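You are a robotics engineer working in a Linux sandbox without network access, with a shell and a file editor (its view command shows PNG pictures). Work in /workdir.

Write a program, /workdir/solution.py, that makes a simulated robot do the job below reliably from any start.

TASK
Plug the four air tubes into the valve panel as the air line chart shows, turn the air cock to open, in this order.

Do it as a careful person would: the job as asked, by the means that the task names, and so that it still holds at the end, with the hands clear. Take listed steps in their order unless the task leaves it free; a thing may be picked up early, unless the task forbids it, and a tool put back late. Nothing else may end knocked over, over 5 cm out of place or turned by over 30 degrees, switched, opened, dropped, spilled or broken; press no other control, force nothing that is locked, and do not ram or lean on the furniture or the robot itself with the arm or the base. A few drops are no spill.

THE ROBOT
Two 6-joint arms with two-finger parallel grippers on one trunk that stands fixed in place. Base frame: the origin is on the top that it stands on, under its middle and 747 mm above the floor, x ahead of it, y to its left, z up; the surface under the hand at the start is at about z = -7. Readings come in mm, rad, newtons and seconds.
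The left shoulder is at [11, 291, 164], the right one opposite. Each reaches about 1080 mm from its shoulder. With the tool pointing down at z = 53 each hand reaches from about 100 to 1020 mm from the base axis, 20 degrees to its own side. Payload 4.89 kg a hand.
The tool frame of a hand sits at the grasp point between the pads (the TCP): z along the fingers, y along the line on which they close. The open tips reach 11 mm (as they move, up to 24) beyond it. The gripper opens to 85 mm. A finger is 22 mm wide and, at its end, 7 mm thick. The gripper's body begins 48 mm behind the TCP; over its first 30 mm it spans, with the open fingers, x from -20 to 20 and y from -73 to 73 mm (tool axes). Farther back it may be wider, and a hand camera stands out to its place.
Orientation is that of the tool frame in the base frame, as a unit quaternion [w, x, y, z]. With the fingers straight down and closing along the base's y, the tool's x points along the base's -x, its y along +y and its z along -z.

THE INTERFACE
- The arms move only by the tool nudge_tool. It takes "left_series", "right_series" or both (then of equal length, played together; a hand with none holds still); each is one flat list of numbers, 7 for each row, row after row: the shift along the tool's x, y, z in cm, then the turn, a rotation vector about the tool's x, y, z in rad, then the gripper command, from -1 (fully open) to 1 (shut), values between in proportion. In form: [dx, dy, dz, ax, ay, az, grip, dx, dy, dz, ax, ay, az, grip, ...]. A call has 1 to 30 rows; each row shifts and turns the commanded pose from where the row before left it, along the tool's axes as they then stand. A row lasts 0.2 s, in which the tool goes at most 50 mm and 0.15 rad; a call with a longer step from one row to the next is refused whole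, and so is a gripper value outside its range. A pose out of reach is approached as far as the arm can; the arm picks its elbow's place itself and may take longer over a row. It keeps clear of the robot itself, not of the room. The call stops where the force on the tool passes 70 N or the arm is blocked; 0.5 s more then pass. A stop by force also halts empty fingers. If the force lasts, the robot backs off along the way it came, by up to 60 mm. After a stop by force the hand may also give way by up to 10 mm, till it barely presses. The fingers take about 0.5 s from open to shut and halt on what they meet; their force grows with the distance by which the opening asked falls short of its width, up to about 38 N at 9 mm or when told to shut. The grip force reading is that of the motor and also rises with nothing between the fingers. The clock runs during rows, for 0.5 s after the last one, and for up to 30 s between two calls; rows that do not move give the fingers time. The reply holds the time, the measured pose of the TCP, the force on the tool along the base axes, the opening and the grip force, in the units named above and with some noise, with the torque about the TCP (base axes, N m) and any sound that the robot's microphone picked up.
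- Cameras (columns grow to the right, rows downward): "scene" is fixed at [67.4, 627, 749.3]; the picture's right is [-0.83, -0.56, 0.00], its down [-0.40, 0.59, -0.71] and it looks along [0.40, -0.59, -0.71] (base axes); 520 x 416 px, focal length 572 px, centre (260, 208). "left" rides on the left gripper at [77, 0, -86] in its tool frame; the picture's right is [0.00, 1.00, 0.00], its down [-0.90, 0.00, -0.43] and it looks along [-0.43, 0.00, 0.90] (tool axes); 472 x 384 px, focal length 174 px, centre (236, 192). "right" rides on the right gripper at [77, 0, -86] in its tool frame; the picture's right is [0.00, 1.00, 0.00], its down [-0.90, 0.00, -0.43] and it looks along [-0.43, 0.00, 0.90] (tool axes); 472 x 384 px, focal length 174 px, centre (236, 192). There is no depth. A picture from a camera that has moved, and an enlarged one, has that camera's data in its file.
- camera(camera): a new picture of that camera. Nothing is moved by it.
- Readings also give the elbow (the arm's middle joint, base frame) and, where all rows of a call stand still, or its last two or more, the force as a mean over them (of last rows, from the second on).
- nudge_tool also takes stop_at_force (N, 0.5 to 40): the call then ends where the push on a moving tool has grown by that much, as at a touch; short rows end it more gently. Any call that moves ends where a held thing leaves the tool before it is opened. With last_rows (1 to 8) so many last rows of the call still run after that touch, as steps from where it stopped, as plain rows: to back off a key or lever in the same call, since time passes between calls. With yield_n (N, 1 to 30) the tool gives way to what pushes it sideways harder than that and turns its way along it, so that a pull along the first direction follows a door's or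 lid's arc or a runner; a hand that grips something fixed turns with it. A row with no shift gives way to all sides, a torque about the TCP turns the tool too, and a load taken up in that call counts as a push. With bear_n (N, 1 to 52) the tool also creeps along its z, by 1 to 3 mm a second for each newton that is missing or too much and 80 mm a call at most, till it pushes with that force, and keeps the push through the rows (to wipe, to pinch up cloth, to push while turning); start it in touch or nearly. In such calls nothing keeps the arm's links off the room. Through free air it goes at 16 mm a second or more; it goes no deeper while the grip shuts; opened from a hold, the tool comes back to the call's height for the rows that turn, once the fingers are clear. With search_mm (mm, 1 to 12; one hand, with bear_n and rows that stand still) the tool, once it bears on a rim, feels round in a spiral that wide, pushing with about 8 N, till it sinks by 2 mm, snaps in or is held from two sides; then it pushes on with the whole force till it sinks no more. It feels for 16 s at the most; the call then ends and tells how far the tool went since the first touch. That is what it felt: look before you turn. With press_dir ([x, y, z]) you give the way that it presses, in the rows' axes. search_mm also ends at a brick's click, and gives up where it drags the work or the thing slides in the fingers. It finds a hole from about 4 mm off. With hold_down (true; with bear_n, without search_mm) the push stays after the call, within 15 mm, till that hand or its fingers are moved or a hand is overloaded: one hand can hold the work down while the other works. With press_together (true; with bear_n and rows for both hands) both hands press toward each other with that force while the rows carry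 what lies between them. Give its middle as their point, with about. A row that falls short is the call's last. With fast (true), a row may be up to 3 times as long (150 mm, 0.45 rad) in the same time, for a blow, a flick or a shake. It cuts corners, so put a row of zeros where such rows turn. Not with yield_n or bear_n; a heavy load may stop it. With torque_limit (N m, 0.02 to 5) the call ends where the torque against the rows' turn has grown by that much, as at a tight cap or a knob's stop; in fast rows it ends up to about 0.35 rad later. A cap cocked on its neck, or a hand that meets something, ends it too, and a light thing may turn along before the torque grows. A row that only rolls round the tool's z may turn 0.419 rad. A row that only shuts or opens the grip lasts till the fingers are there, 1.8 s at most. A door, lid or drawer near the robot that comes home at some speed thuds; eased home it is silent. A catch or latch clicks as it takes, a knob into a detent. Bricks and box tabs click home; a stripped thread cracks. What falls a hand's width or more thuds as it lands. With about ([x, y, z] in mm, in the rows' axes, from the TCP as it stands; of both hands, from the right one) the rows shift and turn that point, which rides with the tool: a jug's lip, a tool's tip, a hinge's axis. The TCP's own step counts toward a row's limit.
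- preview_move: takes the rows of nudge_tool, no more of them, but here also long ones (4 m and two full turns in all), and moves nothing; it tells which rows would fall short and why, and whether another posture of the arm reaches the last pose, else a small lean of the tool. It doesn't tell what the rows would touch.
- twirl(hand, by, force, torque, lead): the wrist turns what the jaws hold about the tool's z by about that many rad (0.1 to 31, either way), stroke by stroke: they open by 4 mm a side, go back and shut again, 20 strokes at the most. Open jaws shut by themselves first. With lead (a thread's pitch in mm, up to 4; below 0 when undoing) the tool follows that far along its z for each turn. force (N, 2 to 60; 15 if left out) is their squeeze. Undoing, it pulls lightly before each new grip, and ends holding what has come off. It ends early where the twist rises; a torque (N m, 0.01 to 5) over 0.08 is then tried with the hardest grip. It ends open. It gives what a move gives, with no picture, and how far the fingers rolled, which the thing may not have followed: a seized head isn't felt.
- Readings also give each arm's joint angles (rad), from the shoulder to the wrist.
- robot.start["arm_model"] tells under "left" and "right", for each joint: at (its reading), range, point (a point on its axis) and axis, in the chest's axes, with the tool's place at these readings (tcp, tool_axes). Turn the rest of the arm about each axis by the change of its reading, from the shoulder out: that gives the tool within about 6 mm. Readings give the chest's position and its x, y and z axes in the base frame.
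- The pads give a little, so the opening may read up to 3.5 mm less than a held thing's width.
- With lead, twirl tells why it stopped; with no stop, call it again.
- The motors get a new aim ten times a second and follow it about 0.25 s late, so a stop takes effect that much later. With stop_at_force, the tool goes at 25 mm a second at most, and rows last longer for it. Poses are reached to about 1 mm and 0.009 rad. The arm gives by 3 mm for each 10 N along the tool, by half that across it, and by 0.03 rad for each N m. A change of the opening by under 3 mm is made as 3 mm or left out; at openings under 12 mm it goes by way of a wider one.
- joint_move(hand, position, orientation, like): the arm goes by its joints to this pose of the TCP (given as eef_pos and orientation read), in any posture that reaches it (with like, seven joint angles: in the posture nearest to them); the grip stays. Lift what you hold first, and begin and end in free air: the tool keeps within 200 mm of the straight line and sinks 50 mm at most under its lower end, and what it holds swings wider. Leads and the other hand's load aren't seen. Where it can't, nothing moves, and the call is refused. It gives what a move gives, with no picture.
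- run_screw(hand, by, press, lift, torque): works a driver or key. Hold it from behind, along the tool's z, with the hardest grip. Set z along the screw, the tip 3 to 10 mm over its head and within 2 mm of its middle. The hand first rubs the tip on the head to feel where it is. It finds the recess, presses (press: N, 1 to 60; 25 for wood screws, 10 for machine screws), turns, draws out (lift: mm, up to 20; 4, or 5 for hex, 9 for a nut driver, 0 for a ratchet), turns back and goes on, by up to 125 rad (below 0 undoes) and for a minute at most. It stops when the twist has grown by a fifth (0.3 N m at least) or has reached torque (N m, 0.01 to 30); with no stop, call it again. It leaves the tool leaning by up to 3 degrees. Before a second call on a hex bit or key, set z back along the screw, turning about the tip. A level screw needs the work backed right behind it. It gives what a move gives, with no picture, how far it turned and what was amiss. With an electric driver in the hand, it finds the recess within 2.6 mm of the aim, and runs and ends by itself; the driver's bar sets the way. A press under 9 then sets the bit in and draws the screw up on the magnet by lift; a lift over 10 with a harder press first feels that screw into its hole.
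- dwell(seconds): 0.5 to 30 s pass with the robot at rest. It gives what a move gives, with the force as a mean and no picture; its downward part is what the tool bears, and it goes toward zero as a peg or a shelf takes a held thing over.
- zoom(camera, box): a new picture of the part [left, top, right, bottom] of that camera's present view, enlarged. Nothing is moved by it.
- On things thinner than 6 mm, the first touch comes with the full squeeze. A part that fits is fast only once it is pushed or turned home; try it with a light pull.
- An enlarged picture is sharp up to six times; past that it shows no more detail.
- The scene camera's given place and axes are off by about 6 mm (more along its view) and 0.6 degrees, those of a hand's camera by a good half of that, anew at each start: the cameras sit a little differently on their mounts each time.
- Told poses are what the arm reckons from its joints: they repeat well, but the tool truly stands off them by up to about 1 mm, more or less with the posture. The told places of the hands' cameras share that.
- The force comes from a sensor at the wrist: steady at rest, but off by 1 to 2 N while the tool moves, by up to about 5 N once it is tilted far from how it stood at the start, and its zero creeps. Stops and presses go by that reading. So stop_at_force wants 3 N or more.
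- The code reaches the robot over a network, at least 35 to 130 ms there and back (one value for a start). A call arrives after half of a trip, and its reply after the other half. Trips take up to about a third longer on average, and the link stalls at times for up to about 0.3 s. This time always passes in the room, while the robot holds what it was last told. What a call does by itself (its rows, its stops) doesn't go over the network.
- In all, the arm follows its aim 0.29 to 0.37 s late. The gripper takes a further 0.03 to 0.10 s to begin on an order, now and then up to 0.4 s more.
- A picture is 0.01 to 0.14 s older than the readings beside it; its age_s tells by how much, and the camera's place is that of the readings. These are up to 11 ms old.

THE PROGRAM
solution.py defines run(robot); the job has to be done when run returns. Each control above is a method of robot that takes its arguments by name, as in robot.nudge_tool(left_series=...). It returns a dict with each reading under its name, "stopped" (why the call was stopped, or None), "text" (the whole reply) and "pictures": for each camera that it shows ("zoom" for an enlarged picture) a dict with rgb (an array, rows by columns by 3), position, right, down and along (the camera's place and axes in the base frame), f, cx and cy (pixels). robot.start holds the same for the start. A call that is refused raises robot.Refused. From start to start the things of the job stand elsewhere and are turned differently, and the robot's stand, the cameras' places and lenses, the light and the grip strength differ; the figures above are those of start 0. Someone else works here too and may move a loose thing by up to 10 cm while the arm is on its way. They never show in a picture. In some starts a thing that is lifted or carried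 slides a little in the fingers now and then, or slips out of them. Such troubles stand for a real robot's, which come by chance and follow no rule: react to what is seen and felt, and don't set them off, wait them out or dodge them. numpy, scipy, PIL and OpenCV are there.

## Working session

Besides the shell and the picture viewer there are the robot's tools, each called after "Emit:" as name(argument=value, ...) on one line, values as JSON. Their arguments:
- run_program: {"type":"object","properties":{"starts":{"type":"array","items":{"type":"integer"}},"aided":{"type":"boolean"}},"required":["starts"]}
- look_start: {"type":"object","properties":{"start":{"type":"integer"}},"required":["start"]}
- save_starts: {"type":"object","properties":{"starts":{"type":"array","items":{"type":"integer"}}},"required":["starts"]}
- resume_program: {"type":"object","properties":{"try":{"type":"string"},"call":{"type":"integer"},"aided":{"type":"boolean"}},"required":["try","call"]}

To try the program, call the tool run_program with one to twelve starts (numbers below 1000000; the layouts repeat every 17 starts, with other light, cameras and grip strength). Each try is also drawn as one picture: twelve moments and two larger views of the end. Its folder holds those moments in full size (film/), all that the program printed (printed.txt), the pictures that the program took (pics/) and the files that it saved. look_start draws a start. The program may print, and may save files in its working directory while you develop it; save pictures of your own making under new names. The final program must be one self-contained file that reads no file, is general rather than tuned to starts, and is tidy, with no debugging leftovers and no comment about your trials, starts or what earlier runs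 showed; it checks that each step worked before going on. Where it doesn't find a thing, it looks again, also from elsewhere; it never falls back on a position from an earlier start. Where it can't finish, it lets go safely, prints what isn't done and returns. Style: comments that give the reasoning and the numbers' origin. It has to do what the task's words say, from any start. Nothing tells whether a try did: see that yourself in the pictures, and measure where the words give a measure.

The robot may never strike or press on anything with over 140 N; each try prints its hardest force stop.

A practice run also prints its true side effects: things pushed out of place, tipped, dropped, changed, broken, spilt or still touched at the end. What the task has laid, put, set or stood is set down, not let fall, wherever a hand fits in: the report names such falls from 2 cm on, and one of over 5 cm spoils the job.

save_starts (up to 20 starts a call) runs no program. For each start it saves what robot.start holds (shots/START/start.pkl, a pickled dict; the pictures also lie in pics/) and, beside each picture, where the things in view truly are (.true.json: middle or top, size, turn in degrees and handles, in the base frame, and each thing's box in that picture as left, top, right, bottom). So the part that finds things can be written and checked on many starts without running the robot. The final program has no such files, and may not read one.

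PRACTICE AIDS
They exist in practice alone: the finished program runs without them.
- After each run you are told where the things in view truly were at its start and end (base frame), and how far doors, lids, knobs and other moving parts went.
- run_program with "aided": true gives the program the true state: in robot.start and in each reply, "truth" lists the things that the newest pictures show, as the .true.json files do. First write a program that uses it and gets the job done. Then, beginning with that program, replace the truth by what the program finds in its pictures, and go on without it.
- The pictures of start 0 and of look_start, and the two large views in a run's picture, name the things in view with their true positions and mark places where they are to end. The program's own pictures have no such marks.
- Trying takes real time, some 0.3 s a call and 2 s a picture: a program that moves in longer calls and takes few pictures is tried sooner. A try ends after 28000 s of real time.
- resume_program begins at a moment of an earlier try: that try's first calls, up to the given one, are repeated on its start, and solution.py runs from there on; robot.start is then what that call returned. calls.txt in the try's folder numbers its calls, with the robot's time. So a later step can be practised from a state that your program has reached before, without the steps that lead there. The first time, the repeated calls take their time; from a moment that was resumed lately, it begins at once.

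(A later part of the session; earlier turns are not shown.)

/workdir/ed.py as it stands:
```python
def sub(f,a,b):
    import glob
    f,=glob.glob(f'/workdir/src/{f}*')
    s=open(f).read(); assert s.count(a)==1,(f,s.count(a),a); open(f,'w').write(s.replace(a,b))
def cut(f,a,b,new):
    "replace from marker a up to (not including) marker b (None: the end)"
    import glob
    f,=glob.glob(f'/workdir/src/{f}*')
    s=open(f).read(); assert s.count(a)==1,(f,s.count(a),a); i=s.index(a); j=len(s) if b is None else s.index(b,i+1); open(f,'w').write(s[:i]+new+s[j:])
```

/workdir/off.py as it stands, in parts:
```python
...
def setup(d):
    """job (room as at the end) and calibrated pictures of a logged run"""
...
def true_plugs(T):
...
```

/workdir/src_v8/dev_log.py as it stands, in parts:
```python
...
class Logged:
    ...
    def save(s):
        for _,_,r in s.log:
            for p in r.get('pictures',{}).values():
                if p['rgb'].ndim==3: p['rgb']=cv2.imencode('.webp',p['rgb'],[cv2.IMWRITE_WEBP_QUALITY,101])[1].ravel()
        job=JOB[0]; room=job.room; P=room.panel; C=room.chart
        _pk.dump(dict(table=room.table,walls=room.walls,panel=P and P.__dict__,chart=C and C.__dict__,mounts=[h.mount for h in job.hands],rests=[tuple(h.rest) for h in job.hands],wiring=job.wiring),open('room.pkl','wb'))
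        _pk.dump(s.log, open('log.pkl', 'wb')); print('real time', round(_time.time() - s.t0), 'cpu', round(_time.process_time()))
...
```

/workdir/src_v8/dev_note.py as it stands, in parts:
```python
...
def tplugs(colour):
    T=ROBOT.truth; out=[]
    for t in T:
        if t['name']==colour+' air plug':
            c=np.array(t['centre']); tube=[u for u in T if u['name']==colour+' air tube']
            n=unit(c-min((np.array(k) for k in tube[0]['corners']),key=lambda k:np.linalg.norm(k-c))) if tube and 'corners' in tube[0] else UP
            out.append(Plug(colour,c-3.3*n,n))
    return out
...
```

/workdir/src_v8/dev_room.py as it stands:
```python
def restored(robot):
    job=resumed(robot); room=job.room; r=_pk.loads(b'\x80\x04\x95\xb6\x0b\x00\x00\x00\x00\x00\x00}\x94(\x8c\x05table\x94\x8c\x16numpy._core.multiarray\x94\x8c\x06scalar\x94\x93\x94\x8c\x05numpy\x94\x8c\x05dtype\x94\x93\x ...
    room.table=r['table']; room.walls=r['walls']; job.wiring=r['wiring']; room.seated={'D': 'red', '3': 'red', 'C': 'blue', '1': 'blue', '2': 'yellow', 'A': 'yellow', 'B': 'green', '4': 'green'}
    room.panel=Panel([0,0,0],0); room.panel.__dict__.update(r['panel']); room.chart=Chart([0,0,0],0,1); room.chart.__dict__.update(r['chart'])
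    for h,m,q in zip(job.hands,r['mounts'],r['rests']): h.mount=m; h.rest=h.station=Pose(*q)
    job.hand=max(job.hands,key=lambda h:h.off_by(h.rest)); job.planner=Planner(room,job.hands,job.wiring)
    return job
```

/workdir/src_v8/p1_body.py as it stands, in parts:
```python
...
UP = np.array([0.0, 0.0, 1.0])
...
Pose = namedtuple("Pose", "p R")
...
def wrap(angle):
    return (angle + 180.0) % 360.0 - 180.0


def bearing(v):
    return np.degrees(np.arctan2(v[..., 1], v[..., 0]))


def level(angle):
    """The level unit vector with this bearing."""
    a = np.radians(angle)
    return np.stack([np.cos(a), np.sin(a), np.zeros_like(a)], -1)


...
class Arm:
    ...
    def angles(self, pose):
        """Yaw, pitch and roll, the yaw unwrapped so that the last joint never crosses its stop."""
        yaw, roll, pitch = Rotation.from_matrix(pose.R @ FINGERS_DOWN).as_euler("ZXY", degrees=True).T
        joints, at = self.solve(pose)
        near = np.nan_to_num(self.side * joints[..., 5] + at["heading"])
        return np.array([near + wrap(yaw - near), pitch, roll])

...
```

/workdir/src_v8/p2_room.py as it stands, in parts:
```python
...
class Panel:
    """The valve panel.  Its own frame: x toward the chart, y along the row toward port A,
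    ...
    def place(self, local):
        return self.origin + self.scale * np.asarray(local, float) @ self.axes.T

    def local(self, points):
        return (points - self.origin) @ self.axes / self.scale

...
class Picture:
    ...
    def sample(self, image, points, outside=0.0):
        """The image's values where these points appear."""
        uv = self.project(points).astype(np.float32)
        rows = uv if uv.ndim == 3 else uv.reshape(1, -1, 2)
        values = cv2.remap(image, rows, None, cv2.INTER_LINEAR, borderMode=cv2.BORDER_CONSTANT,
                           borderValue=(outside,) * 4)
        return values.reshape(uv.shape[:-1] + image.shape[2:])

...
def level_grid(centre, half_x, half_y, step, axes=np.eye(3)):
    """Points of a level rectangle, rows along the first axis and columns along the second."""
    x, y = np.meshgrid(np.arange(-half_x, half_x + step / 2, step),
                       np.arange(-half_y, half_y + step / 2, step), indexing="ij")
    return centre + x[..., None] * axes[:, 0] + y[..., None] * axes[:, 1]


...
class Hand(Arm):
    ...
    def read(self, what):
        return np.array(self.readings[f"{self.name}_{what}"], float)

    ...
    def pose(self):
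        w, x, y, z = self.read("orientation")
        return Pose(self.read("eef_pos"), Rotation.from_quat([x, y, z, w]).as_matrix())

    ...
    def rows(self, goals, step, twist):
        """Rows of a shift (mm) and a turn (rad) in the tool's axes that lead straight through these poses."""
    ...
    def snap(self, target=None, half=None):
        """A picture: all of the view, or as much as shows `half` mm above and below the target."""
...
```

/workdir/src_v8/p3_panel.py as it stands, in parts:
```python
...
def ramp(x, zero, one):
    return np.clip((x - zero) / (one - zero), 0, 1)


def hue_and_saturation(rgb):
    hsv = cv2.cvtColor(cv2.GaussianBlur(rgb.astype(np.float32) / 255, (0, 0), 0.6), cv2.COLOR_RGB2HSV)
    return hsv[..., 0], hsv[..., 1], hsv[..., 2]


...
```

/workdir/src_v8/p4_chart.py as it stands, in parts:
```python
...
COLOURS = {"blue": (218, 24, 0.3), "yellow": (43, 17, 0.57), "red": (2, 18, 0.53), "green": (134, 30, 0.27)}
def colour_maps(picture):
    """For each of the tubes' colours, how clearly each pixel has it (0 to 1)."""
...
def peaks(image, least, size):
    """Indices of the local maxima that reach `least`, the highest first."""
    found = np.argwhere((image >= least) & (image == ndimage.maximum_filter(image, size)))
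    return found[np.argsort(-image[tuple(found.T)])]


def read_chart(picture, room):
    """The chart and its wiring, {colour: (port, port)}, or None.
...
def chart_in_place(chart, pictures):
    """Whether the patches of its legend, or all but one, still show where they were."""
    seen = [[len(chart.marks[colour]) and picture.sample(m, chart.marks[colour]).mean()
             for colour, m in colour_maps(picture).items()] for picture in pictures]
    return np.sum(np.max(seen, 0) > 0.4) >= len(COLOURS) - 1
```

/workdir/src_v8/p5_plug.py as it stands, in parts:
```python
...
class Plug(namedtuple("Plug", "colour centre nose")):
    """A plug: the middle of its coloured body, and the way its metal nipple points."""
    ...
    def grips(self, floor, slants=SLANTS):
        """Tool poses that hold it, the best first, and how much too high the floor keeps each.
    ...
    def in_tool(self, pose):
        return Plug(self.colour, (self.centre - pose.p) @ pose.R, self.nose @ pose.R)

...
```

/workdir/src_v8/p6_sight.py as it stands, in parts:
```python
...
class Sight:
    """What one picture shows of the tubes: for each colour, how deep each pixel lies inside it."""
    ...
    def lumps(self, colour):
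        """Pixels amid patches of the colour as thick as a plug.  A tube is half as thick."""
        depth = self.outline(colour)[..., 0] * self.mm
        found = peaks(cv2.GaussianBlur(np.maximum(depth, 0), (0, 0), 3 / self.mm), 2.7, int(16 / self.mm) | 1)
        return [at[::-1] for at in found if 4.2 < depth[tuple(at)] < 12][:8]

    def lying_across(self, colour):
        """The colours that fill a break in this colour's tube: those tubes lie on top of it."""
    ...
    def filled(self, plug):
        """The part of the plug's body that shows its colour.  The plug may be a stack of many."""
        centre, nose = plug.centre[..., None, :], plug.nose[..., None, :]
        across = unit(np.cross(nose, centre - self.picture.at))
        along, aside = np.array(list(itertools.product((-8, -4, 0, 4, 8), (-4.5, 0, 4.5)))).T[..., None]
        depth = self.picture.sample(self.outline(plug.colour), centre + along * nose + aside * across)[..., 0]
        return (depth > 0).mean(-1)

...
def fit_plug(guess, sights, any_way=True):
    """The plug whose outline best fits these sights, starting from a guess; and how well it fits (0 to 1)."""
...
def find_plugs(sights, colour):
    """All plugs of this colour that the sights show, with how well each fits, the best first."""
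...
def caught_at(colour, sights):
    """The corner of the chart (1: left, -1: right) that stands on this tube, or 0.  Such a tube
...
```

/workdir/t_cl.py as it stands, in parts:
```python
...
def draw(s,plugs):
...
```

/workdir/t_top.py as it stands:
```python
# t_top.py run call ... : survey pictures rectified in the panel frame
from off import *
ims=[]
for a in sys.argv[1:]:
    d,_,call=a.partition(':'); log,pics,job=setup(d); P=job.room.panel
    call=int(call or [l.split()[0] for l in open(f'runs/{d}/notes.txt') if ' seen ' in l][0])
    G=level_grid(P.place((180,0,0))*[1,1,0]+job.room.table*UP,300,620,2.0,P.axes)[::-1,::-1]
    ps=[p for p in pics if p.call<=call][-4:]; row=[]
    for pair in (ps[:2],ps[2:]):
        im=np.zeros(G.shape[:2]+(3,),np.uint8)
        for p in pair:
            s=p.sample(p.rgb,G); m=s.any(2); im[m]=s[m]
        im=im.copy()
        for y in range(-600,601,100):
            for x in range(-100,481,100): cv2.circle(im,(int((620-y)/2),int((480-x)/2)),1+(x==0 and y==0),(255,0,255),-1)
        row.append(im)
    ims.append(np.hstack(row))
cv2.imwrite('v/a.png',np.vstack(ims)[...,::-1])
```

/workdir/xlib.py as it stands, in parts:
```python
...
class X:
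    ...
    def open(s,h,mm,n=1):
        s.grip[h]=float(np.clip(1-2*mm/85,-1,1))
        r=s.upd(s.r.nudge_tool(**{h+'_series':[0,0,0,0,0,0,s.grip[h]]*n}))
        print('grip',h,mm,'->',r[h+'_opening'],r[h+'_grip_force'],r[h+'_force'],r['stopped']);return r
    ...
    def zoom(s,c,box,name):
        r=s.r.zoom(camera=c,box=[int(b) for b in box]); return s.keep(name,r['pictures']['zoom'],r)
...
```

View /workdir/v/a.png

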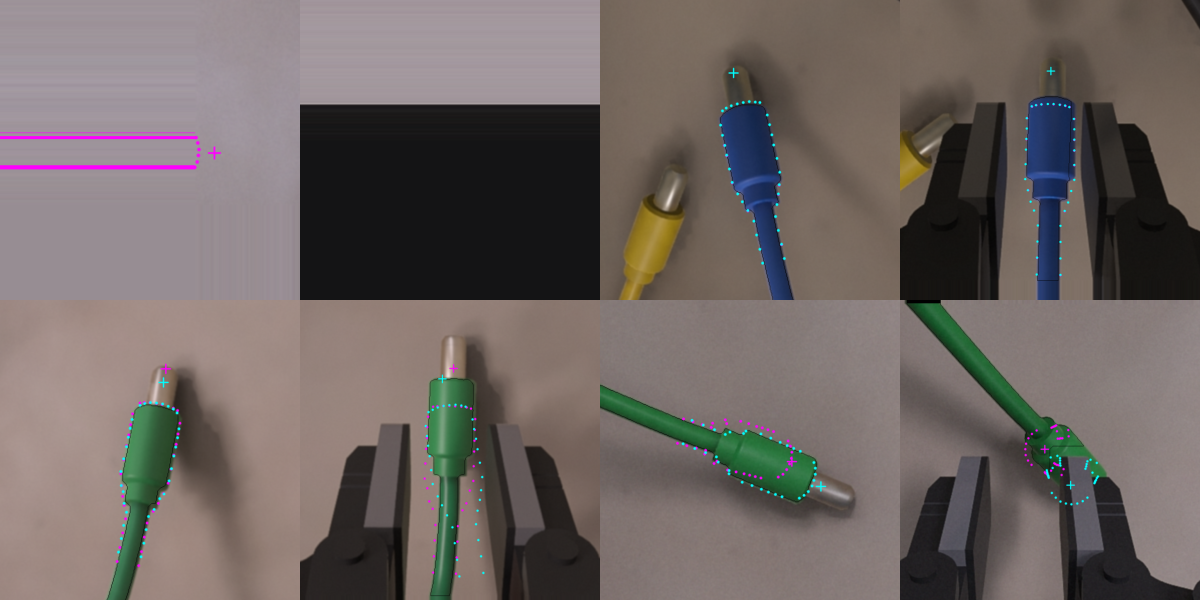

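```bash
cd /workdir && grep -E "^(1[7-9][0-9]|2[0-5][0-9]) " runs/043_start1067/notes.txt | cut -c1-170; grep -E "^(2[3-6][0-9]) " runs/043_start1070/notes.txt | cut -c1-170; python t_top.py 043_start1067:211 043_start1067:223
```

```text
170 push 32 snap [0.3, 0.2, -10.8] 14.0 0.0 0.1 1 : it sank and bears ag
181 seen [('y', 111, -210, -3), ('y', 125, 193, 3), ('g', 316, -217, 1), ('g', 268, 184, 12)]
181 next green -2 right B swing -45.0 lay 20.0 slant 45 
189 close 1.0 [-2.7  3.   0. ] [0. 0.] 
191 descent True True -2.0
203 hover 
204 push 32 snap [1.0, -1.3, -12.3] 19.1 2.0 -0.5 1 ): it sank and bears a
211 seen []
211 SETBACK no loose plug was found where a hand can take it
215 seen []
215 SETBACK no loose plug was found where a hand can take it
223 seen []
223 SETBACK no loose plug was found where a hand can take it
247 seen [('y', 123, 194, -2), ('y', 109, -211, -11), ('g', 300, 193, -8), ('g', 220, -200, -7)]
247 next green -2 right 4 swing -35.0 lay 30.0 slant 45 
253 close 0.98 [ 1.1 -0.1  0. ] [0. 0.] 
255 descent True True -2.1
231 hover 
232 push 32 snap [0.2, 0.1, -10.4] 13.4 -0.4 -0.7 1 ): it sank and bears a
243 seen [('r', 90, -292, 6), ('r', 92, 109, 7)]
243 next red -11 right 3 swing -35.0 lay 40.0 slant 22 
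249 close 0.99 [-1.1  1.1  0. ] [0. 0.] 
249 SETBACK no room for the right hand at the red plug
255 seen [('r', 90, -294, -4), ('r', 92, 103, 13)]
255 next red -5 left D swing 35.0 lay -30.0 slant 45 
263 close 1.0 [-1.8  7.8 -6.4] [0. 0.] 
267 descent True True -1.1
```

View /workdir/v/a.png

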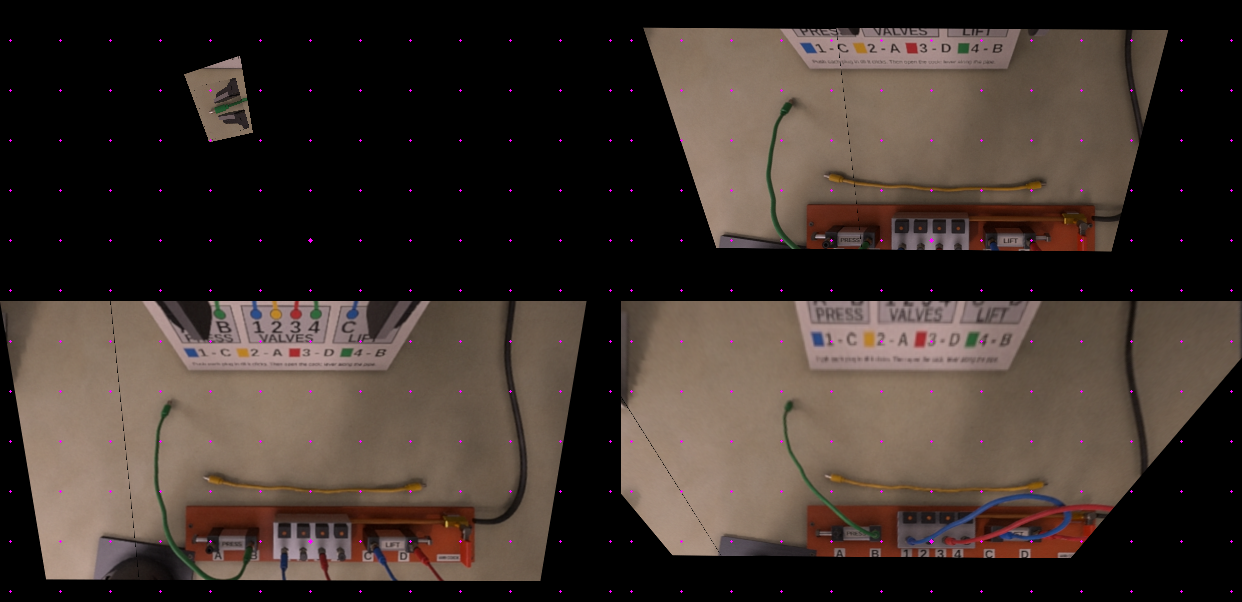

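```bash
cd /workdir && cat > t_miss.py <<'EOF'
from t_cl import *
d,col=sys.argv[1:3]; log,pics,job=setup(d); room=job.room; P=room.panel; ims=[]
at=P.place([*map(float,sys.argv[3].split(',')),0])*[1,1,0]+(room.table+20)*UP
for call in map(int,sys.argv[4:]):
    S=[Sight(p,room) for p in [p for p in pics if call-7<p.call<=call][-4:]]
    p,f=fit_plug(Plug(col,at,UP),S); print(call,[len(s.lumps(col)) for s in S],[round(s.mm,2) for s in S],round(f,2),P.local(p.centre).round(),round(p.tilt),round(bearing(p.nose)-P.yaw),[s.filled(p).round(2) for s in S],[(round(f,2),round(p.tilt)) for p,f in find_plugs(S,col)])
    ims+=[draw(s,[p]) for s in S if s.filled(p)>0]
while len(ims)%4: ims.append(ims[0]*0)
cv2.imwrite('v/a.png',np.vstack([np.hstack(ims[i:i+4]) for i in range(0,len(ims),4)])[...,::-1])
EOF
python t_miss.py 043_start1067 green 265,280 211 215 223; grep -n "def colour_maps" -A22 src/p3_panel.py
```

```text
211 [5, 1] [np.float64(1.32), np.float64(1.33)] 0.0 [265. 280. -31.] -90 -8 [np.float64(0.53), np.float64(0.0)] []
215 [5, 1, 8, 1] [np.float64(1.32), np.float64(1.33), np.float64(1.82), np.float64(1.82)] 0.51 [266. 285. -33.] 46 66 [np.float64(0.87), np.float64(0.0), np.float64(0.67), np.float64(0.0)] [(0.82, -58)]
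223 [5, 5, 6, 8] [np.float64(1.93), np.float64(1.93), np.float64(2.78), np.float64(2.78)] 0.0 [265. 280. -31.] -90 -8 [np.float64(0.2), np.float64(0.2), np.float64(0.13), np.float64(0.07)] []
```

View /workdir/v/a.png

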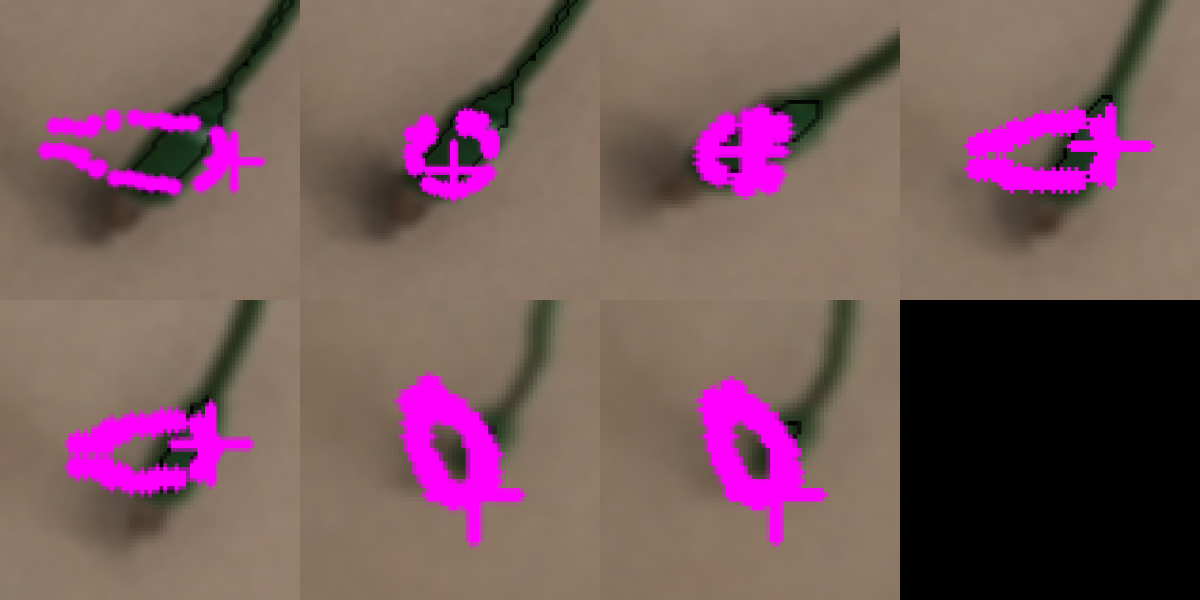

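```bash
cd /workdir && cat src/p3_panel.py | head -60; cat src/p4_chart.py | head -30; cat t_surv.py
```

```text
# --------------------------------------------------------------------------- finding the walls and the panel

def ramp(x, zero, one):
    return np.clip((x - zero) / (one - zero), 0, 1)


def hue_and_saturation(rgb):
    hsv = cv2.cvtColor(cv2.GaussianBlur(rgb.astype(np.float32) / 255, (0, 0), 0.6), cv2.COLOR_RGB2HSV)
    return hsv[..., 0], hsv[..., 1], hsv[..., 2]


def find_walls(picture, table):
    """The bench stands in a corner, and the walls' blue band begins where its top ends.  Gives
    (outward normal, distance from the trunk) of the wall ahead and of the one beside, if seen."""
    rgb = cv2.GaussianBlur(picture.rgb.astype(np.float32), (0, 0), 1.0) + 10
    warmth = np.where(picture.unhidden(), np.log(rgb[..., 0] / rgb[..., 2]), np.nan).astype(np.float32)
    step, best = 4.0, (150.0, [])       # so many mm of each wall's foot must show
    for yaw in np.arange(-45, 45.1, 0.5):
        walls, lengths = [], []
        for outward, nearest in ((level(yaw), 500), (level(yaw - 90), 380)):
            grid = level_grid((nearest + 300) * outward + table * UP, 300, 900, step, turn(UP, bearing(outward)))[:, ::3]
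            seen = picture.sample(warmth, grid, np.nan)
            # The step has to last for 30 mm on both sides, which the hose's edge does not.
            rows = np.lib.stride_tricks.sliding_window_view(seen, 17, axis=0)
            fall = np.nan_to_num(rows[..., [0, 4, 7]].min(-1) - rows[..., [9, 12, 16]].max(-1))
            length = 3 * step * ramp(fall, 0.05, 0.3).sum(1)
            walls.append((outward, nearest + step * (length.argmax() + 8)))
            lengths.append(length.max())
        if np.sqrt(np.prod(lengths)) > best[0]:
            best = (np.sqrt(np.prod(lengths)), walls)
    return best[1]


def plate_orange(rgb):
    hue, saturation, value = hue_and_saturation(rgb)
    return ramp(np.abs(wrap(hue - 15)), 18, 12) * ramp(saturation, 0.5, 0.62) * ramp(value, 0.12, 0.2)


def find_plate(picture, table):
    """The panel, to some mm, by matching its orange plate with the grey parts left out."""
    step, z = 3.0, table + 6
    orange = (2 * plate_orange(picture.rgb) - 0.6) * picture.unhidden()
    grid = level_grid(np.array([picture.at[0], picture.at[1], z]), 420, 600, step)
    seen = picture.sample(orange.astype(np.float32), grid)
    around = level_grid(np.zeros(3), 270, 390, step)
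    best = (0.0, None)
    for yaw in np.arange(-45, 45.1, 1.5):   # its labels face the robot
        q = around @ turn(UP, yaw)
        inside = [box_distance(q[..., :2], *np.array(b, float)[:, :2])
                  for b in (Panel.PLATE, Panel.BLOCK, *Panel.CYLINDERS)]
        model = np.where((inside[0] < 0) & (np.min(inside[1:], 0) > 0), 1.0, -1.0 * (inside[0] < 15))
        match = cv2.matchTemplate(seen, model.astype(np.float32), cv2.TM_CCORR) / np.abs(model).sum()
        i, j = np.unravel_index(match.argmax(), match.shape)
        if match[i, j] > best[0]:
            best = (match[i, j], Panel(grid[i, j] - around[0, 0] + (Panel.MOUTH_HEIGHT - 6) * UP, yaw))
    return best[1] if best[0] > 0.3 else None




# --------------------------------------------------------------------------- reading the chart

# Hue and its tolerance, and the saturation at which a pixel counts half.  The table's own colour
# is warm, with a saturation of up to 0.4: red and yellow must exceed that, blue and green need not.
COLOURS = {"blue": (218, 24, 0.3), "yellow": (43, 17, 0.57), "red": (2, 18, 0.53), "green": (134, 30, 0.27)}


def colour_maps(picture):
    """For each of the tubes' colours, how clearly each pixel has it (0 to 1)."""
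    hue, saturation, value = hue_and_saturation(picture.rgb)
    lit = ramp(value, 0.07, 0.13)
    return {colour: (lit * ramp(np.abs(wrap(hue - middle)), within + 4, within - 4)
                     * ramp(saturation, pale - 0.07, pale + 0.07)).astype(np.float32)
            for colour, (middle, within, pale) in COLOURS.items()}


def peaks(image, least, size):
    """Indices of the local maxima that reach `least`, the highest first."""
    found = np.argwhere((image >= least) & (image == ndimage.maximum_filter(image, size)))
    return found[np.argsort(-image[tuple(found.T)])]


def read_chart(picture, room):
    """The chart and its wiring, {colour: (port, port)}, or None.

    It draws the ports as a row of eight dots in the panel's own order, each in the colour of
    its tube.  Any two dots are tried as the row's ends, which fixes the card's place and size."""
    names = list(Panel.PORTS)
# recall of find_plugs on the survey pictures of logged runs
from off import *
import time
from multiprocessing import Pool
def one(d):
    log,pics,job=setup(d); room=job.room; out=[]
    calls=[int(l.split()[0]) for l in open(d+'/notes.txt') if l.split()[1:2]==['seen']]; last=None; rep=0
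    for c in calls:
        P=[p for p in pics if p.call<=c][-4:]; S=[Sight(p,room) for p in P]
        T=list({(q.colour,*np.round(q.centre/8)):q for p in P for q in true_plugs(p.truth)}.values())
        T=[q for q in T if min(np.linalg.norm(q.centre-at) for at in room.panel.ports.values())>20]
        T=[q for i,q in enumerate(T) if all(np.linalg.norm(q.centre-u.centre)>5 for u in T[:i])]
        rep=rep+1 if len(T)==last else 0; last=len(T)
        if rep>2: continue
        for col in {q.colour for q in T}:
            F=[(p,f) for p,f in find_plugs(S,col) if min(np.linalg.norm(p.centre-at-11*UP) for at in room.panel.ports.values())>15]
            Tc=[q for q in T if q.colour==col]
            for q in Tc:
                m=[(p,f) for p,f in F if np.linalg.norm(p.centre-q.centre)<12]
                out.append(('T',d[5:],c,col,room.panel.local(q.centre).round().tolist(),m[0][1] if m else 0,np.degrees(np.arccos(m[0][0].nose@q.nose)) if m else 0,np.linalg.norm(m[0][0].centre-q.centre) if m else 0))
            out+=[('F',d[5:],c,col,room.panel.local(p.centre).round().tolist(),f,i,len(Tc)) for i,(p,f) in enumerate(F) if all(np.linalg.norm(p.centre-q.centre)>=12 for q in Tc)]
    return out
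t=time.time(); O=sum(Pool(2).map(one,[d for a in sys.argv[1:] for d in sorted(glob.glob(f'runs/{a}*')) if glob.glob(d+'/log.pkl')]),[])
T=[o for o in O if o[0]=='T']; f=np.array([o[5:] for o in T]); g=f[f[:,0]>0]
print(len(T),'missed',(f[:,0]==0).sum(),'fit pct',np.percentile(g[:,0],[2,10,50]).round(2),'ang',np.percentile(g[:,1],[50,90,98]).round(),'pos',np.percentile(g[:,2],[50,90,98]).round(1),'false',len(O)-len(T),'t',round(time.time()-t))
for o in [o for o in O if o[0]=='F' or o[5]<.75 or o[6]>35][:40]: print(*o[:5],*np.round(o[5:],2))
```

```bash
cd /workdir && cat > t_gr.py <<'EOF'
# green only: survey recall and close accuracy against the truth of aided runs
from off import *
from multiprocessing import Pool
COL=sys.argv[1]
def one(d):
    log,pics,job=setup(d); room=job.room; out=[]
    for w in map(str.split,open(d+'/notes.txt')):
        c=int(w[0])
        if w[1]=='next': port,col,sc=w[5],w[2],c
        if w[1]=='push' and w[3]=='snap': room.seated[port]=col
        if w[1]=='seen' and list(room.seated.values()).count(COL)<2: P=[p for p in pics if c-7<p.call<=c][-4:]
        elif w[1]=='close' and col==COL: P=[p for p in pics if sc<p.call<=c][-2:]
        else: continue
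        S=[Sight(p,room) for p in P]
        T=[q for p in P[::-1] for q in true_plugs(p.truth) if q.colour==COL and min(np.linalg.norm(q.centre-at) for at in room.panel.ports.values())>20]
        T=[q for i,q in enumerate(T) if all(np.linalg.norm(q.centre-u.centre)>15 for u in T[:i])]
        if w[1]=='seen':
            F=find_plugs(S,COL)
            for q in T:
                m=[(p,f) for p,f in F if np.linalg.norm(p.centre-q.centre)<12]
                out.append((0,*((m[0][1],np.degrees(np.arccos(m[0][0].nose@q.nose)),np.linalg.norm(m[0][0].centre-q.centre)) if m else (0,0,0))))
            out+=[(2,f,0,0) for p,f in F if all(np.linalg.norm(p.centre-q.centre)>=12 for q in T)]
        elif T:
            q=min(T,key=lambda q:np.linalg.norm(q.centre-P[-1].tool.p)); p,f=fit_plug(q._replace(centre=q.centre+[1.5,1,0]),S,False)
            out.append((1,f,np.degrees(np.arccos(p.nose@q.nose)),np.linalg.norm(p.centre-q.centre)))
    return out
O=np.array(sum(Pool(2).map(one,[d for a in sys.argv[2:] for d in sorted(glob.glob(f'runs/{a}*'))]),[]))
for k in (0,1):
    f=O[O[:,0]==k,1:]; g=f[f[:,0]>0]
    print(len(f),'missed',(f[:,0]==0).sum(),'fit pct',np.percentile(g[:,0],[2,10,50]).round(2),'ang',np.percentile(g[:,1],[50,90,98]).round(),'pos',np.percentile(g[:,2],[50,90,98]).round(1))
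print('false',(O[:,0]==2).sum())
EOF
time python t_gr.py green 030 031
cat > /tmp/e.py <<'EOF'
from ed import *
cut('p4','def colour_maps(picture):','def peaks(','''def colour_maps(picture):
    """For each of the tubes' colours, how clearly each pixel has it (0 to 1)."""
    plain = hue, saturation, value = hue_and_saturation(picture.rgb)
    # Blurred into the warm table, green turns olive.  It keeps its hue once the table is made grey.
    table = picture.rgb[(hue < 80) & (saturation < 0.45) & (value > 0.2)]
    tint = np.median(table, 0) if len(table) > 500 else np.ones(3)
    balanced, maps = hue_and_saturation(picture.rgb * (tint.min() / tint)), {}
    for colour, (middle, within, pale) in COLOURS.items():
        hue, saturation, _ = balanced if colour == "green" else plain
        maps[colour] = (ramp(value, 0.07, 0.13) * ramp(np.abs(wrap(hue - middle)), within + 4, within - 4)
                        * ramp(saturation, pale - 0.07, pale + 0.07)).astype(np.float32)
    return maps


''')
sub('p4','"green": (134, 30, 0.27)','"green": (138, 32, 0.27)')
EOF
PYTHONPATH=. python /tmp/e.py; python t_miss.py 043_start1067 green 265,280 211 215 223; python t_gr.py green 030 031
```

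```text
349 missed 38 fit pct [0.82 0.92 0.98] ang [ 5. 13. 29.] pos [2.9 5.1 7.2]
73 missed 0 fit pct [0.91 0.94 0.97] ang [ 2.  5. 10.] pos [1.4 1.9 2.8]
false 3
211 [3, 1] [np.float64(1.32), np.float64(1.33)] 0.0 [265. 280. -31.] -90 -8 [np.float64(0.67), np.float64(0.0)] [(0.89, 42), (0.86, 58)]
215 [3, 1, 8, 0] [np.float64(1.32), np.float64(1.33), np.float64(1.82), np.float64(1.82)] 0.93 [267. 292. -40.] 42 9 [np.float64(1.0), np.float64(0.0), np.float64(1.0), np.float64(0.0)] [(0.93, 42), (0.88, 88)]
223 [5, 4, 8, 8] [np.float64(1.93), np.float64(1.93), np.float64(2.78), np.float64(2.78)] 0.0 [265. 280. -31.] -90 -8 [np.float64(0.4), np.float64(0.4), np.float64(0.2), np.float64(0.2)] [(0.91, 49)]
349 missed 27 fit pct [0.8  0.92 0.98] ang [ 5. 13. 24.] pos [2.8 5.2 6.5]
73 missed 0 fit pct [0.91 0.93 0.98] ang [2. 4. 8.] pos [1.4 1.9 2.8]
false 4
real	0m57.669s
user	1m48.031s
sys	0m0.578s
```

```bash
cd /workdir && sed -i 's/"green": (138, 32, 0.27)/"green": (138, 32, 0.23)/' src/p4_chart.py && python t_gr.py green 030 031; sed -i 's/"green": (138, 32, 0.23)/"green": (138, 32, 0.27)/' src/p4_chart.py; for c in blue yellow red; do echo $c; python t_gr.py $c 030 031; done; cat t_chart.py | head -20; cat t_caught.py | head; cat t_chk.py | head -20
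```

```text
349 missed 28 fit pct [0.81 0.92 0.98] ang [ 5. 13. 28.] pos [2.8 5.1 6.4]
73 missed 0 fit pct [0.88 0.94 0.98] ang [ 2.  5. 10.] pos [1.3 1.9 3.8]
false 5
blue
186 missed 1 fit pct [0.9  0.96 0.99] ang [ 3.  9. 21.] pos [2.8 4.9 6.7]
53 missed 0 fit pct [0.92 0.93 0.97] ang [2. 4. 9.] pos [1.4 1.9 2.6]
false 5
yellow
290 missed 3 fit pct [0.86 0.93 0.97] ang [ 4. 14. 23.] pos [3.2 5.8 7.7]
57 missed 0 fit pct [0.66 0.92 0.97] ang [ 2.  6. 30.] pos [1.5 2.7 6.4]
false 3
red
194 missed 7 fit pct [0.9  0.94 0.98] ang [ 4.  9. 14.] pos [2.8 5.  6.1]
53 missed 0 fit pct [0.92 0.95 0.98] ang [2. 3. 3.] pos [1.6 2.2 3.1]
false 4
from off import *
import time
for s in (1,3,6,9,11,13):
    log,pics=load(f'runs/008_start{s}'); ch=[t for t in truth0(s) if 'chart' in t['name']][0]
    ch=[t for r in log for t in r[2].get('truth',[]) if t['name']=='air line chart'][0]
    yaw=np.array(ch['yaw']+90); W=ch['size'][0]; C=Chart(np.array([*ch['centre'][:2],ch['foot_top_z'][0]])-level(yaw)*ch['size'][1]/2,yaw,W)
    R=Room(); R.panel=find_plate(pics[0],R.table); R.table=ch['foot_top_z'][0]
    for p in (pics[1],pics[3]):
        t=time.time(); r=read_chart(p,R)
        print(s,None if r is None else (((r[0].origin-C.origin)@C.axes).round(1),round(r[0].yaw-yaw,1),round(r[0].width-W,1),''.join(k[0]+''.join(v) for k,v in r[1].items())),round(time.time()-t,2))
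    print('   plugs',sorted(R.panel.local(np.array(t['centre']))[:2].round().astype(int).tolist() for t in truth0(s) if 'plug' in t['name']), 'chart',R.panel.local(C.origin).round(),round(C.yaw-R.panel.yaw))
from off import *
import os
for d in sorted(glob.glob('runs/0[12][0-9]_start*'),key=lambda d:int(d.split('start')[-1])%17):
    if not os.path.exists(d+'/notes.txt') or not os.path.exists(d+'/room.pkl') or int(d.split('start')[-1])%17 not in (3,12,7,8,5): continue
    try: log,pics,job=setup(d)
    except Exception as e: continue
    chart=job.room.chart
    calls=[int(l.split()[0]) for l in open(d+'/notes.txt') if ' seen ' in l][:7] or [10]
    for p in [p for p in pics if p.call<=calls[0]][::-1][4:]:
        f=read_chart(p,job.room)
from off import *
for d in sorted(glob.glob('runs/031_*')+glob.glob('runs/032_*')):
    log,pics,job=setup(d); panel=job.room.panel; job.room.seated={p:'red' for p in Panel.PORTS}; target=panel.place((0,0,12)); out=[]
    for hand in job.hands:
        O=[(a,s,z) for z in (180,240) for a in (240,210,180) for s in (0,12,-12,24,-24)]
        ps=[hand.eye_pose(target+a*level(panel.yaw+s)+z*UP,target,panel.yaw+s,0) for a,s,z in O]
        sp=hand.clearance(stacked(ps),85); ok=[o for o,v in zip(O,sp) if v>0]
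        out.append((len(ok),ok[:1]))
    print(d[-4:],out)
```

```bash
cd /workdir && cat > t_reg.py <<'EOF'
from off import *
import off
from multiprocessing import Pool
new=off.colour_maps; G=dict(off.__dict__); exec(open('src_v8/p4_chart.py').read(),G); old=G['colour_maps']
def one(d):
    log,pics,job=setup(d); room=job.room; N=[l.split() for l in open(d+'/notes.txt')]; res=[]
    c=int([w[0] for w in N if w[1]=='seen'][0]); c0=int(N[0][0]); c1=int([w[0] for w in N if w[1]=='ports'][-1]); ck=[int(w[0]) for w in N if w[1]=='check']
    for off.colour_maps in (old,new):
        r=[]
        for p in ([p for p in pics if p.call<c0][-1],[p for p in pics if p.call>c1][0]):
            f=read_chart(p,room); r.append(f and (f[1]==job.wiring,bool(np.linalg.norm(f[0].origin-room.chart.origin)<12),bool(abs(f[0].yaw-room.chart.yaw)<3)))
        P=[p for p in pics if c-7<p.call<=c][-4:]; S=[Sight(p,room) for p in P]
        r+=[[caught_at(k,S) for k in COLOURS],chart_in_place(room.chart,P),[''.join(sorted(x[0] for x in set().union(*(s.lying_across(k) for s in S)))) for k in COLOURS]]
        if ck:
            p=[p for p in pics if p.call<=ck[-1]][-1]; m=off.colour_maps(p)['green']; body=level_grid(12*UP,7,3,1.0,np.column_stack([UP,room.panel.axes[:,1]]))
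            r.append([bool(p.sample(m,room.panel.ports[k]+body).mean()>.5) for k in Panel.PORTS])
        res.append(r)
    return [(d[5:],i,a,b) for i,(a,b) in enumerate(zip(*res)) if a!=b]
ds=[d for a in sys.argv[1:] for d in sorted(glob.glob(f'runs/{a}*'))]; print(len(ds))
for o in sum(Pool(2).map(one,ds),[]): print(*o)
EOF
time python t_reg.py 030 031 032 034 037 043
```

```text
72
real	0m24.563s
user	0m46.060s
sys	0m2.394s
```

```bash
cd /workdir && cat > src/x_inhand.py <<'EOF'
def run(robot):
    job=restored(robot)
    try:
        h=job.hand; p=h.snap(h.pose.p+h.pose.R@[0,0,22],40); cv2.imwrite('inhand.png',p.rgb[...,::-1])
        for c in COLOURS:
            for q in tplugs(c):
                q=q.in_tool(h.pose)
                if np.linalg.norm(q.centre)<35: print(c,q.centre.round(1),q.nose.round(2),round(np.degrees(np.arctan2(q.nose[2],q.nose[0]))))
        f=Plug('red',np.array([0,0,50.]),level(0)); g=f.grips(0)[0]; print('model',f.in_tool(Pose(g.p[0],g.R[0])).centre.round(1))
    finally: ROBOT.save()
EOF
python mkres.py 043_start1082 107 && ./build.sh src/dev_log.py src/dev_note.py src/dev_resume.py src/dev_room.py src/x_inhand.py; grep -h " hover " runs/03[01]_*/notes.txt | awk '{a=$5<0?-$5:$5; u=$9<0?-$9:$9; if (a>2.2||u>2.2||$11>5) print}' | head -30; grep -h " hover " runs/03[01]_*/notes.txt | wc -l
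```

```text
{'C': 'blue'}
135 hover true-model away -2.4 side 0.3 up -0.2 tilt 1 nose.away 0
80 hover true-model away -2.5 side 0.4 up 0.5 tilt 4 nose.away 4
197 hover true-model away -2.2 side -1.0 up -1.5 tilt 6 nose.away 6
226 hover true-model away 2.8 side 0.0 up -0.6 tilt 2 nose.away 1
108 hover true-model away 0.6 side 0.9 up -2.4 tilt 1 nose.away -1
210 hover true-model away -2.6 side 0.2 up -0.5 tilt 5 nose.away -7
141 hover true-model away -0.7 side 0.6 up -0.2 tilt 11 nose.away 12
77 hover true-model away -1.9 side 1.0 up -0.5 tilt 6 nose.away 4
160 hover true-model away -0.4 side 0.9 up -2.5 tilt 1 nose.away 1
190 hover true-model away -1.4 side 1.1 up -0.2 tilt 6 nose.away 6
282 hover true-model away 1.0 side -0.2 up -1.2 tilt 7 nose.away 6
114 hover true-model away 2.5 side 0.2 up -0.3 tilt 1 nose.away -1
162 hover true-model away 2.9 side 0.9 up 0.4 tilt 1 nose.away 0
134 hover true-model away -2.3 side -0.1 up -0.9 tilt 1 nose.away -2
381 hover true-model away -1.2 side 0.0 up -3.7 tilt 6 nose.away 7
135 hover true-model away -1.0 side 0.1 up -0.9 tilt 6 nose.away 4
206 hover true-model away -0.7 side -0.2 up -1.0 tilt 6 nose.away 6
200
```

Emit:
resume_program(try="043_start1082", call=107, aided=true)

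```text
start 1082: the program ran to its end; ended at 163 s after 4 calls; force stops 0; side effects: blue tube a is still touched; picture: runs/044_start1082/film.png
truly, at the start (base frame, mm): blue air tube middle [186.0, 109.0, 4.0]; blue air plug middle [65.0, 271.0, 7.0], turned 37.0 degrees; blue air plug middle [302.0, -57.0, 7.0], turned -147.0 degrees; yellow air tube middle [326.0, -7.0, 6.0]; yellow air plug middle [254.0, 179.0, 7.0], turned 8.0 degrees; yellow air plug middle [440.0, -171.0, 7.0], turned -137.0 degrees; red air tube middle [264.0, 82.0, 4.0]; red air plug middle [138.0, 240.0, 7.0], turned 127.0 degrees; red air plug middle [405.0, -62.0, 7.0], turned 151.0 degrees; green air tube middle [251.0, 147.0, 5.0]; green air plug middle [142.0, 317.0, 7.0], turned -144.0 degrees; green air plug middle [339.0, -34.0, 7.0], turned 1.0 degrees; air cock middle [275.0, -239.0, 46.0], turned to 0.0 degrees (shut 0.0, open 90.0); air line chart middle [444.0, 224.0, 141.0], turned -59.0 degrees
truly, at the end (base frame, mm): blue air tube middle [168.0, -18.0, 171.0]; blue air plug middle [137.0, 101.0, 99.0], turned -111.0 degrees; blue air plug middle [181.0, -98.0, 61.0], turned 69.0 degrees; yellow air tube middle [326.0, -7.0, 6.0]; yellow air plug middle [254.0, 179.0, 7.0], turned 8.0 degrees; yellow air plug middle [440.0, -171.0, 7.0], turned -137.0 degrees; red air tube middle [264.0, 82.0, 4.0]; red air plug middle [405.0, -62.0, 7.0], turned 151.0 degrees; green air tube middle [251.0, 147.0, 5.0]; green air plug middle [142.0, 317.0, 7.0], turned -144.0 degrees; green air plug middle [339.0, -34.0, 7.0], turned 1.0 degrees; air cock middle [275.0, -239.0, 46.0], turned to 0.0 degrees (shut 0.0, open 90.0); air line chart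 middle [444.0, 224.0, 141.0], turned -59.0 degrees
truly, parts that move: air cock turns from 0 (shut) to 90 (open) degrees: 0 at the start, 0 to 0 on the way, 0 at the end
blue [-1.   0.6 25.5] [0.83 0.08 0.55] 33
model [-3.2 -0.  22.5]
real time 1 cpu 1
```

Emit:
resume_program(try="043_start1057", call=403, aided=true)

```text
start 1057: the program ran to its end; ended at 627 s after 4 calls; force stops 0; side effects: green tube b is still touched; picture: runs/045_start1057/film.png
truly, at the start (base frame, mm): blue air tube middle [286.0, 105.0, 0.0]; blue air plug middle [234.0, 298.0, 3.0], turned 4.0 degrees; blue air plug middle [359.0, -83.0, 3.0], turned -157.0 degrees; yellow air tube middle [442.0, 30.0, 0.0]; yellow air plug middle [362.0, 215.0, 3.0], turned -156.0 degrees; yellow air plug middle [515.0, -158.0, 3.0], turned 28.0 degrees; red air tube middle [342.0, 69.0, 0.0]; red air plug middle [294.0, 266.0, 3.0], turned -167.0 degrees; red air plug middle [391.0, -126.0, 3.0], turned 14.0 degrees; green air tube middle [539.0, -1.0, 4.0]; green air plug middle [435.0, 151.0, 3.0], turned -130.0 degrees; green air plug middle [696.0, -100.0, 4.0], turned 23.0 degrees; air cock middle [279.0, -207.0, 42.0], turned to 0.0 degrees (shut 0.0, open 90.0); air line chart middle [599.0, 180.0, 140.0], turned -77.0 degrees
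truly, at the end (base frame, mm): blue air tube middle [234.0, 11.0, 135.0]; blue air plug middle [187.0, 114.0, 56.0], turned -95.0 degrees; blue air plug middle [236.0, -48.0, 56.0], turned 42.0 degrees; yellow air tube middle [181.0, 173.0, 156.0]; yellow air plug middle [195.0, 81.0, 56.0], turned 154.0 degrees; yellow air plug middle [167.0, 251.0, 56.0], turned -30.0 degrees; red air tube middle [252.0, -48.0, 148.0]; red air plug middle [202.0, 46.0, 56.0], turned -118.0 degrees; red air plug middle [252.0, -118.0, 56.0], turned 59.0 degrees; green air tube middle [231.0, 120.0, 158.0]; green air plug middle [210.0, 12.0, 56.0], turned 150.0 degrees; green air plug middle [257.0, 217.0, 88.0], turned -73.0 degrees; air cock middle [279.0, -207.0, 42.0], turned to 0.0 degrees (shut 0.0, open 90.0); air line chart middle [600.0, 184.0, 139.0], turned -75.0 degrees
truly, parts that move: air cock turns from 0 (shut) to 90 (open) degrees: 0 at the start, 0 to 0 on the way, 0 at the end
green [ 6.2  1.4 28.2] [0.86 0.2  0.46] 28
model [-3.2 -0.  22.5]
real time 1 cpu 1
```

Emit:
resume_program(try="043_start1058", call=269, aided=true)

```text
start 1058: the program ran to its end; ended at 451 s after 4 calls; force stops 0; side effects: yellow tube a is still touched; picture: runs/046_start1058/film.png
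truly, at the start (base frame, mm): blue air tube middle [408.0, 144.0, -3.0]; blue air plug middle [379.0, 343.0, 0.0], turned 9.0 degrees; blue air plug middle [409.0, -57.0, 0.0], turned 171.0 degrees; yellow air tube middle [416.0, 84.0, -1.0]; yellow air plug middle [356.0, 270.0, 0.0], turned 8.0 degrees; yellow air plug middle [409.0, -114.0, 0.0], turned 169.0 degrees; red air tube middle [450.0, 83.0, -3.0]; red air plug middle [400.0, 277.0, 0.0], turned -160.0 degrees; red air plug middle [478.0, -117.0, 0.0], turned 5.0 degrees; green air tube middle [508.0, 125.0, -3.0]; green air plug middle [456.0, 320.0, 0.0], turned -159.0 degrees; green air plug middle [533.0, -74.0, 0.0], turned 2.0 degrees; air cock middle [294.0, -175.0, 39.0], turned to 0.0 degrees (shut 0.0, open 90.0); air line chart middle [638.0, 224.0, 126.0], turned -81.0 degrees
truly, at the end (base frame, mm): blue air tube middle [409.0, 144.0, -3.0]; blue air plug middle [380.0, 343.0, 0.0], turned 167.0 degrees; blue air plug middle [410.0, -57.0, 0.0], turned 13.0 degrees; yellow air tube middle [267.0, 208.0, 170.0]; yellow air plug middle [303.0, 298.0, 95.0], turned 160.0 degrees; yellow air plug middle [235.0, 121.0, 53.0], turned -39.0 degrees; red air tube middle [276.0, -13.0, 148.0]; red air plug middle [240.0, 86.0, 54.0], turned -128.0 degrees; red air plug middle [275.0, -84.0, 53.0], turned 55.0 degrees; green air tube middle [243.0, 147.0, 153.0]; green air plug middle [245.0, 52.0, 54.0], turned 124.0 degrees; green air plug middle [232.0, 222.0, 53.0], turned -28.0 degrees; air cock middle [294.0, -175.0, 39.0], turned to 0.0 degrees (shut 0.0, open 90.0); air line chart middle [638.0, 224.0, 126.0], turned -81.0 degrees
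truly, parts that move: air cock turns from 0 (shut) to 90 (open) degrees: 0 at the start, 0 to 0 on the way, 0 at the end
yellow [ 3.  -0.9 23.3] [ 0.71 -0.02  0.71] 45
model [-3.2 -0.  22.5]
real time 1 cpu 1
```

```bash
cd /workdir && python -c "
import cv2,numpy as np
cv2.imwrite('v/a.png',np.hstack([cv2.resize(cv2.imread(f'runs/{d}/inhand.png'),(420,342)) for d in ('044_start1082','045_start1057','046_start1058')]))"
```

```text
(no output)
```

View /workdir/v/a.png

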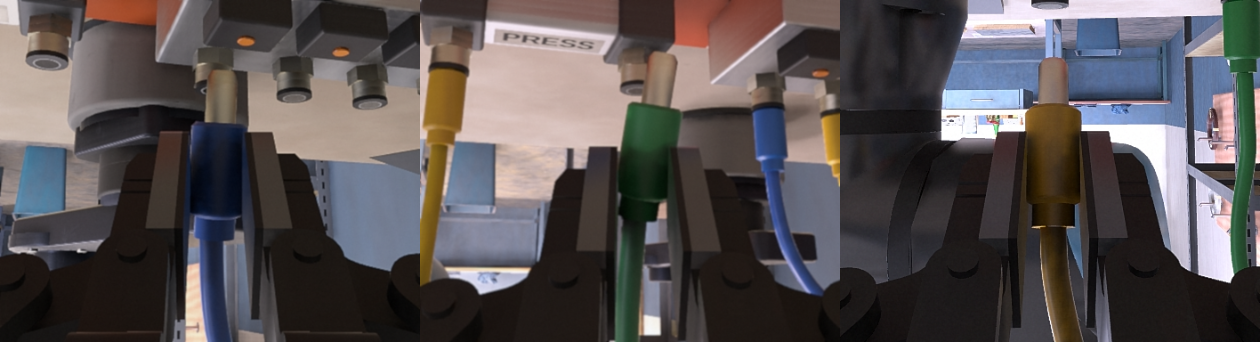

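```bash
cd /workdir && cat > mkrep.py <<'EOF'
from off import *
d,lo,hi,col=sys.argv[1],int(sys.argv[2]),int(sys.argv[3]),sys.argv[4]; log,pics,job=setup(d)
calls=[(n,k) for n,k,r in log[lo+1:hi+1] if n!='preview_move']
open('src/x_rep.py','w').write(f'''
def run(robot):
    job=restored(robot); P=job.room.panel; last=None
    try:
        for ci,(n,k) in enumerate({calls!r}):
            if n=='zoom': ROBOT.zoom(**k); ROBOT.camera(camera='scene'); print('zoom'); continue
            key,=[q for q in k if 'series' in q]; h=job.hands[key[0]=='r']; rows=k[key]
            for i in range(0,len(rows),14):
                job.readings.update(ROBOT.nudge_tool(**{{**k,key:rows[i:i+14]}}))
                T=[t for t in ROBOT.truth if t['name']=='{col} air plug' and t['centre'][2]<45]
                now=[(*P.local(np.array(t['centre'])).round().tolist(),t['tilt']) for t in T]
                if now!=last: print(ci,i//7,P.local(h.pose.p).round(),(h.angles(h.pose)-[P.yaw,0,0]).round(),round(h.opening),now)
                last=now
    finally: ROBOT.save()
''')
EOF
python mkres.py 043_start1057 388 && python mkrep.py 043_start1057 388 400 green && ./build.sh src/dev_log.py src/dev_note.py src/dev_resume.py src/dev_room.py src/x_rep.py
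```

```text
{'D': 'red', '3': 'red', 'C': 'blue', '1': 'blue', '2': 'yellow', 'A': 'yellow', '4': 'green'}
```

Emit:
resume_program(try="043_start1057", call=388, aided=true)

```text
start 1057: the program ran to its end; ended at 637 s after 36 calls; force stops 0; side effects: green tube b is still touched; picture: runs/047_start1057/film.png
truly, at the start (base frame, mm): blue air tube middle [286.0, 105.0, 0.0]; blue air plug middle [234.0, 298.0, 3.0], turned 4.0 degrees; blue air plug middle [359.0, -83.0, 3.0], turned -157.0 degrees; yellow air tube middle [442.0, 30.0, 0.0]; yellow air plug middle [362.0, 215.0, 3.0], turned -156.0 degrees; yellow air plug middle [515.0, -158.0, 3.0], turned 28.0 degrees; red air tube middle [342.0, 69.0, 0.0]; red air plug middle [294.0, 266.0, 3.0], turned -167.0 degrees; red air plug middle [391.0, -126.0, 3.0], turned 14.0 degrees; green air tube middle [539.0, -1.0, 4.0]; green air plug middle [435.0, 151.0, 3.0], turned -130.0 degrees; green air plug middle [696.0, -100.0, 4.0], turned 23.0 degrees; air cock middle [279.0, -207.0, 42.0], turned to 0.0 degrees (shut 0.0, open 90.0); air line chart middle [599.0, 180.0, 140.0], turned -77.0 degrees
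truly, at the end (base frame, mm): blue air tube middle [234.0, 11.0, 135.0]; blue air plug middle [187.0, 114.0, 56.0], turned -95.0 degrees; blue air plug middle [236.0, -48.0, 56.0], turned 42.0 degrees; yellow air tube middle [181.0, 173.0, 156.0]; yellow air plug middle [195.0, 81.0, 56.0], turned 154.0 degrees; yellow air plug middle [167.0, 251.0, 56.0], turned -30.0 degrees; red air tube middle [252.0, -48.0, 148.0]; red air plug middle [202.0, 46.0, 56.0], turned -118.0 degrees; red air plug middle [252.0, -118.0, 56.0], turned 59.0 degrees; green air tube middle [278.0, 124.0, 92.0]; green air plug middle [210.0, 12.0, 56.0], turned 150.0 degrees; green air plug middle [360.0, 247.0, 5.0], turned -26.0 degrees; air cock middle [279.0, -207.0, 42.0], turned to 0.0 degrees (shut 0.0, open 90.0); air line chart middle [600.0, 184.0, 139.0], turned -75.0 degrees
truly, parts that move: air cock turns from 0 (shut) to 90 (open) degrees: 0 at the start, 0 to 0 on the way, 0 at the end
0 0 [180.  -1. 340.] [-1. -3.  0.] 85 [(194.0, 137.0, -43.0, 69)]
zoom
3 4 [187. 130.   5.] [-127.   22.    0.] 18 [(199.0, 142.0, -45.0, 80)]
zoom
5 0 [189. 132.   3.] [-123.   17.   -0.] 18 [(200.0, 143.0, -44.0, 73)]
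real time 25 cpu 1
```

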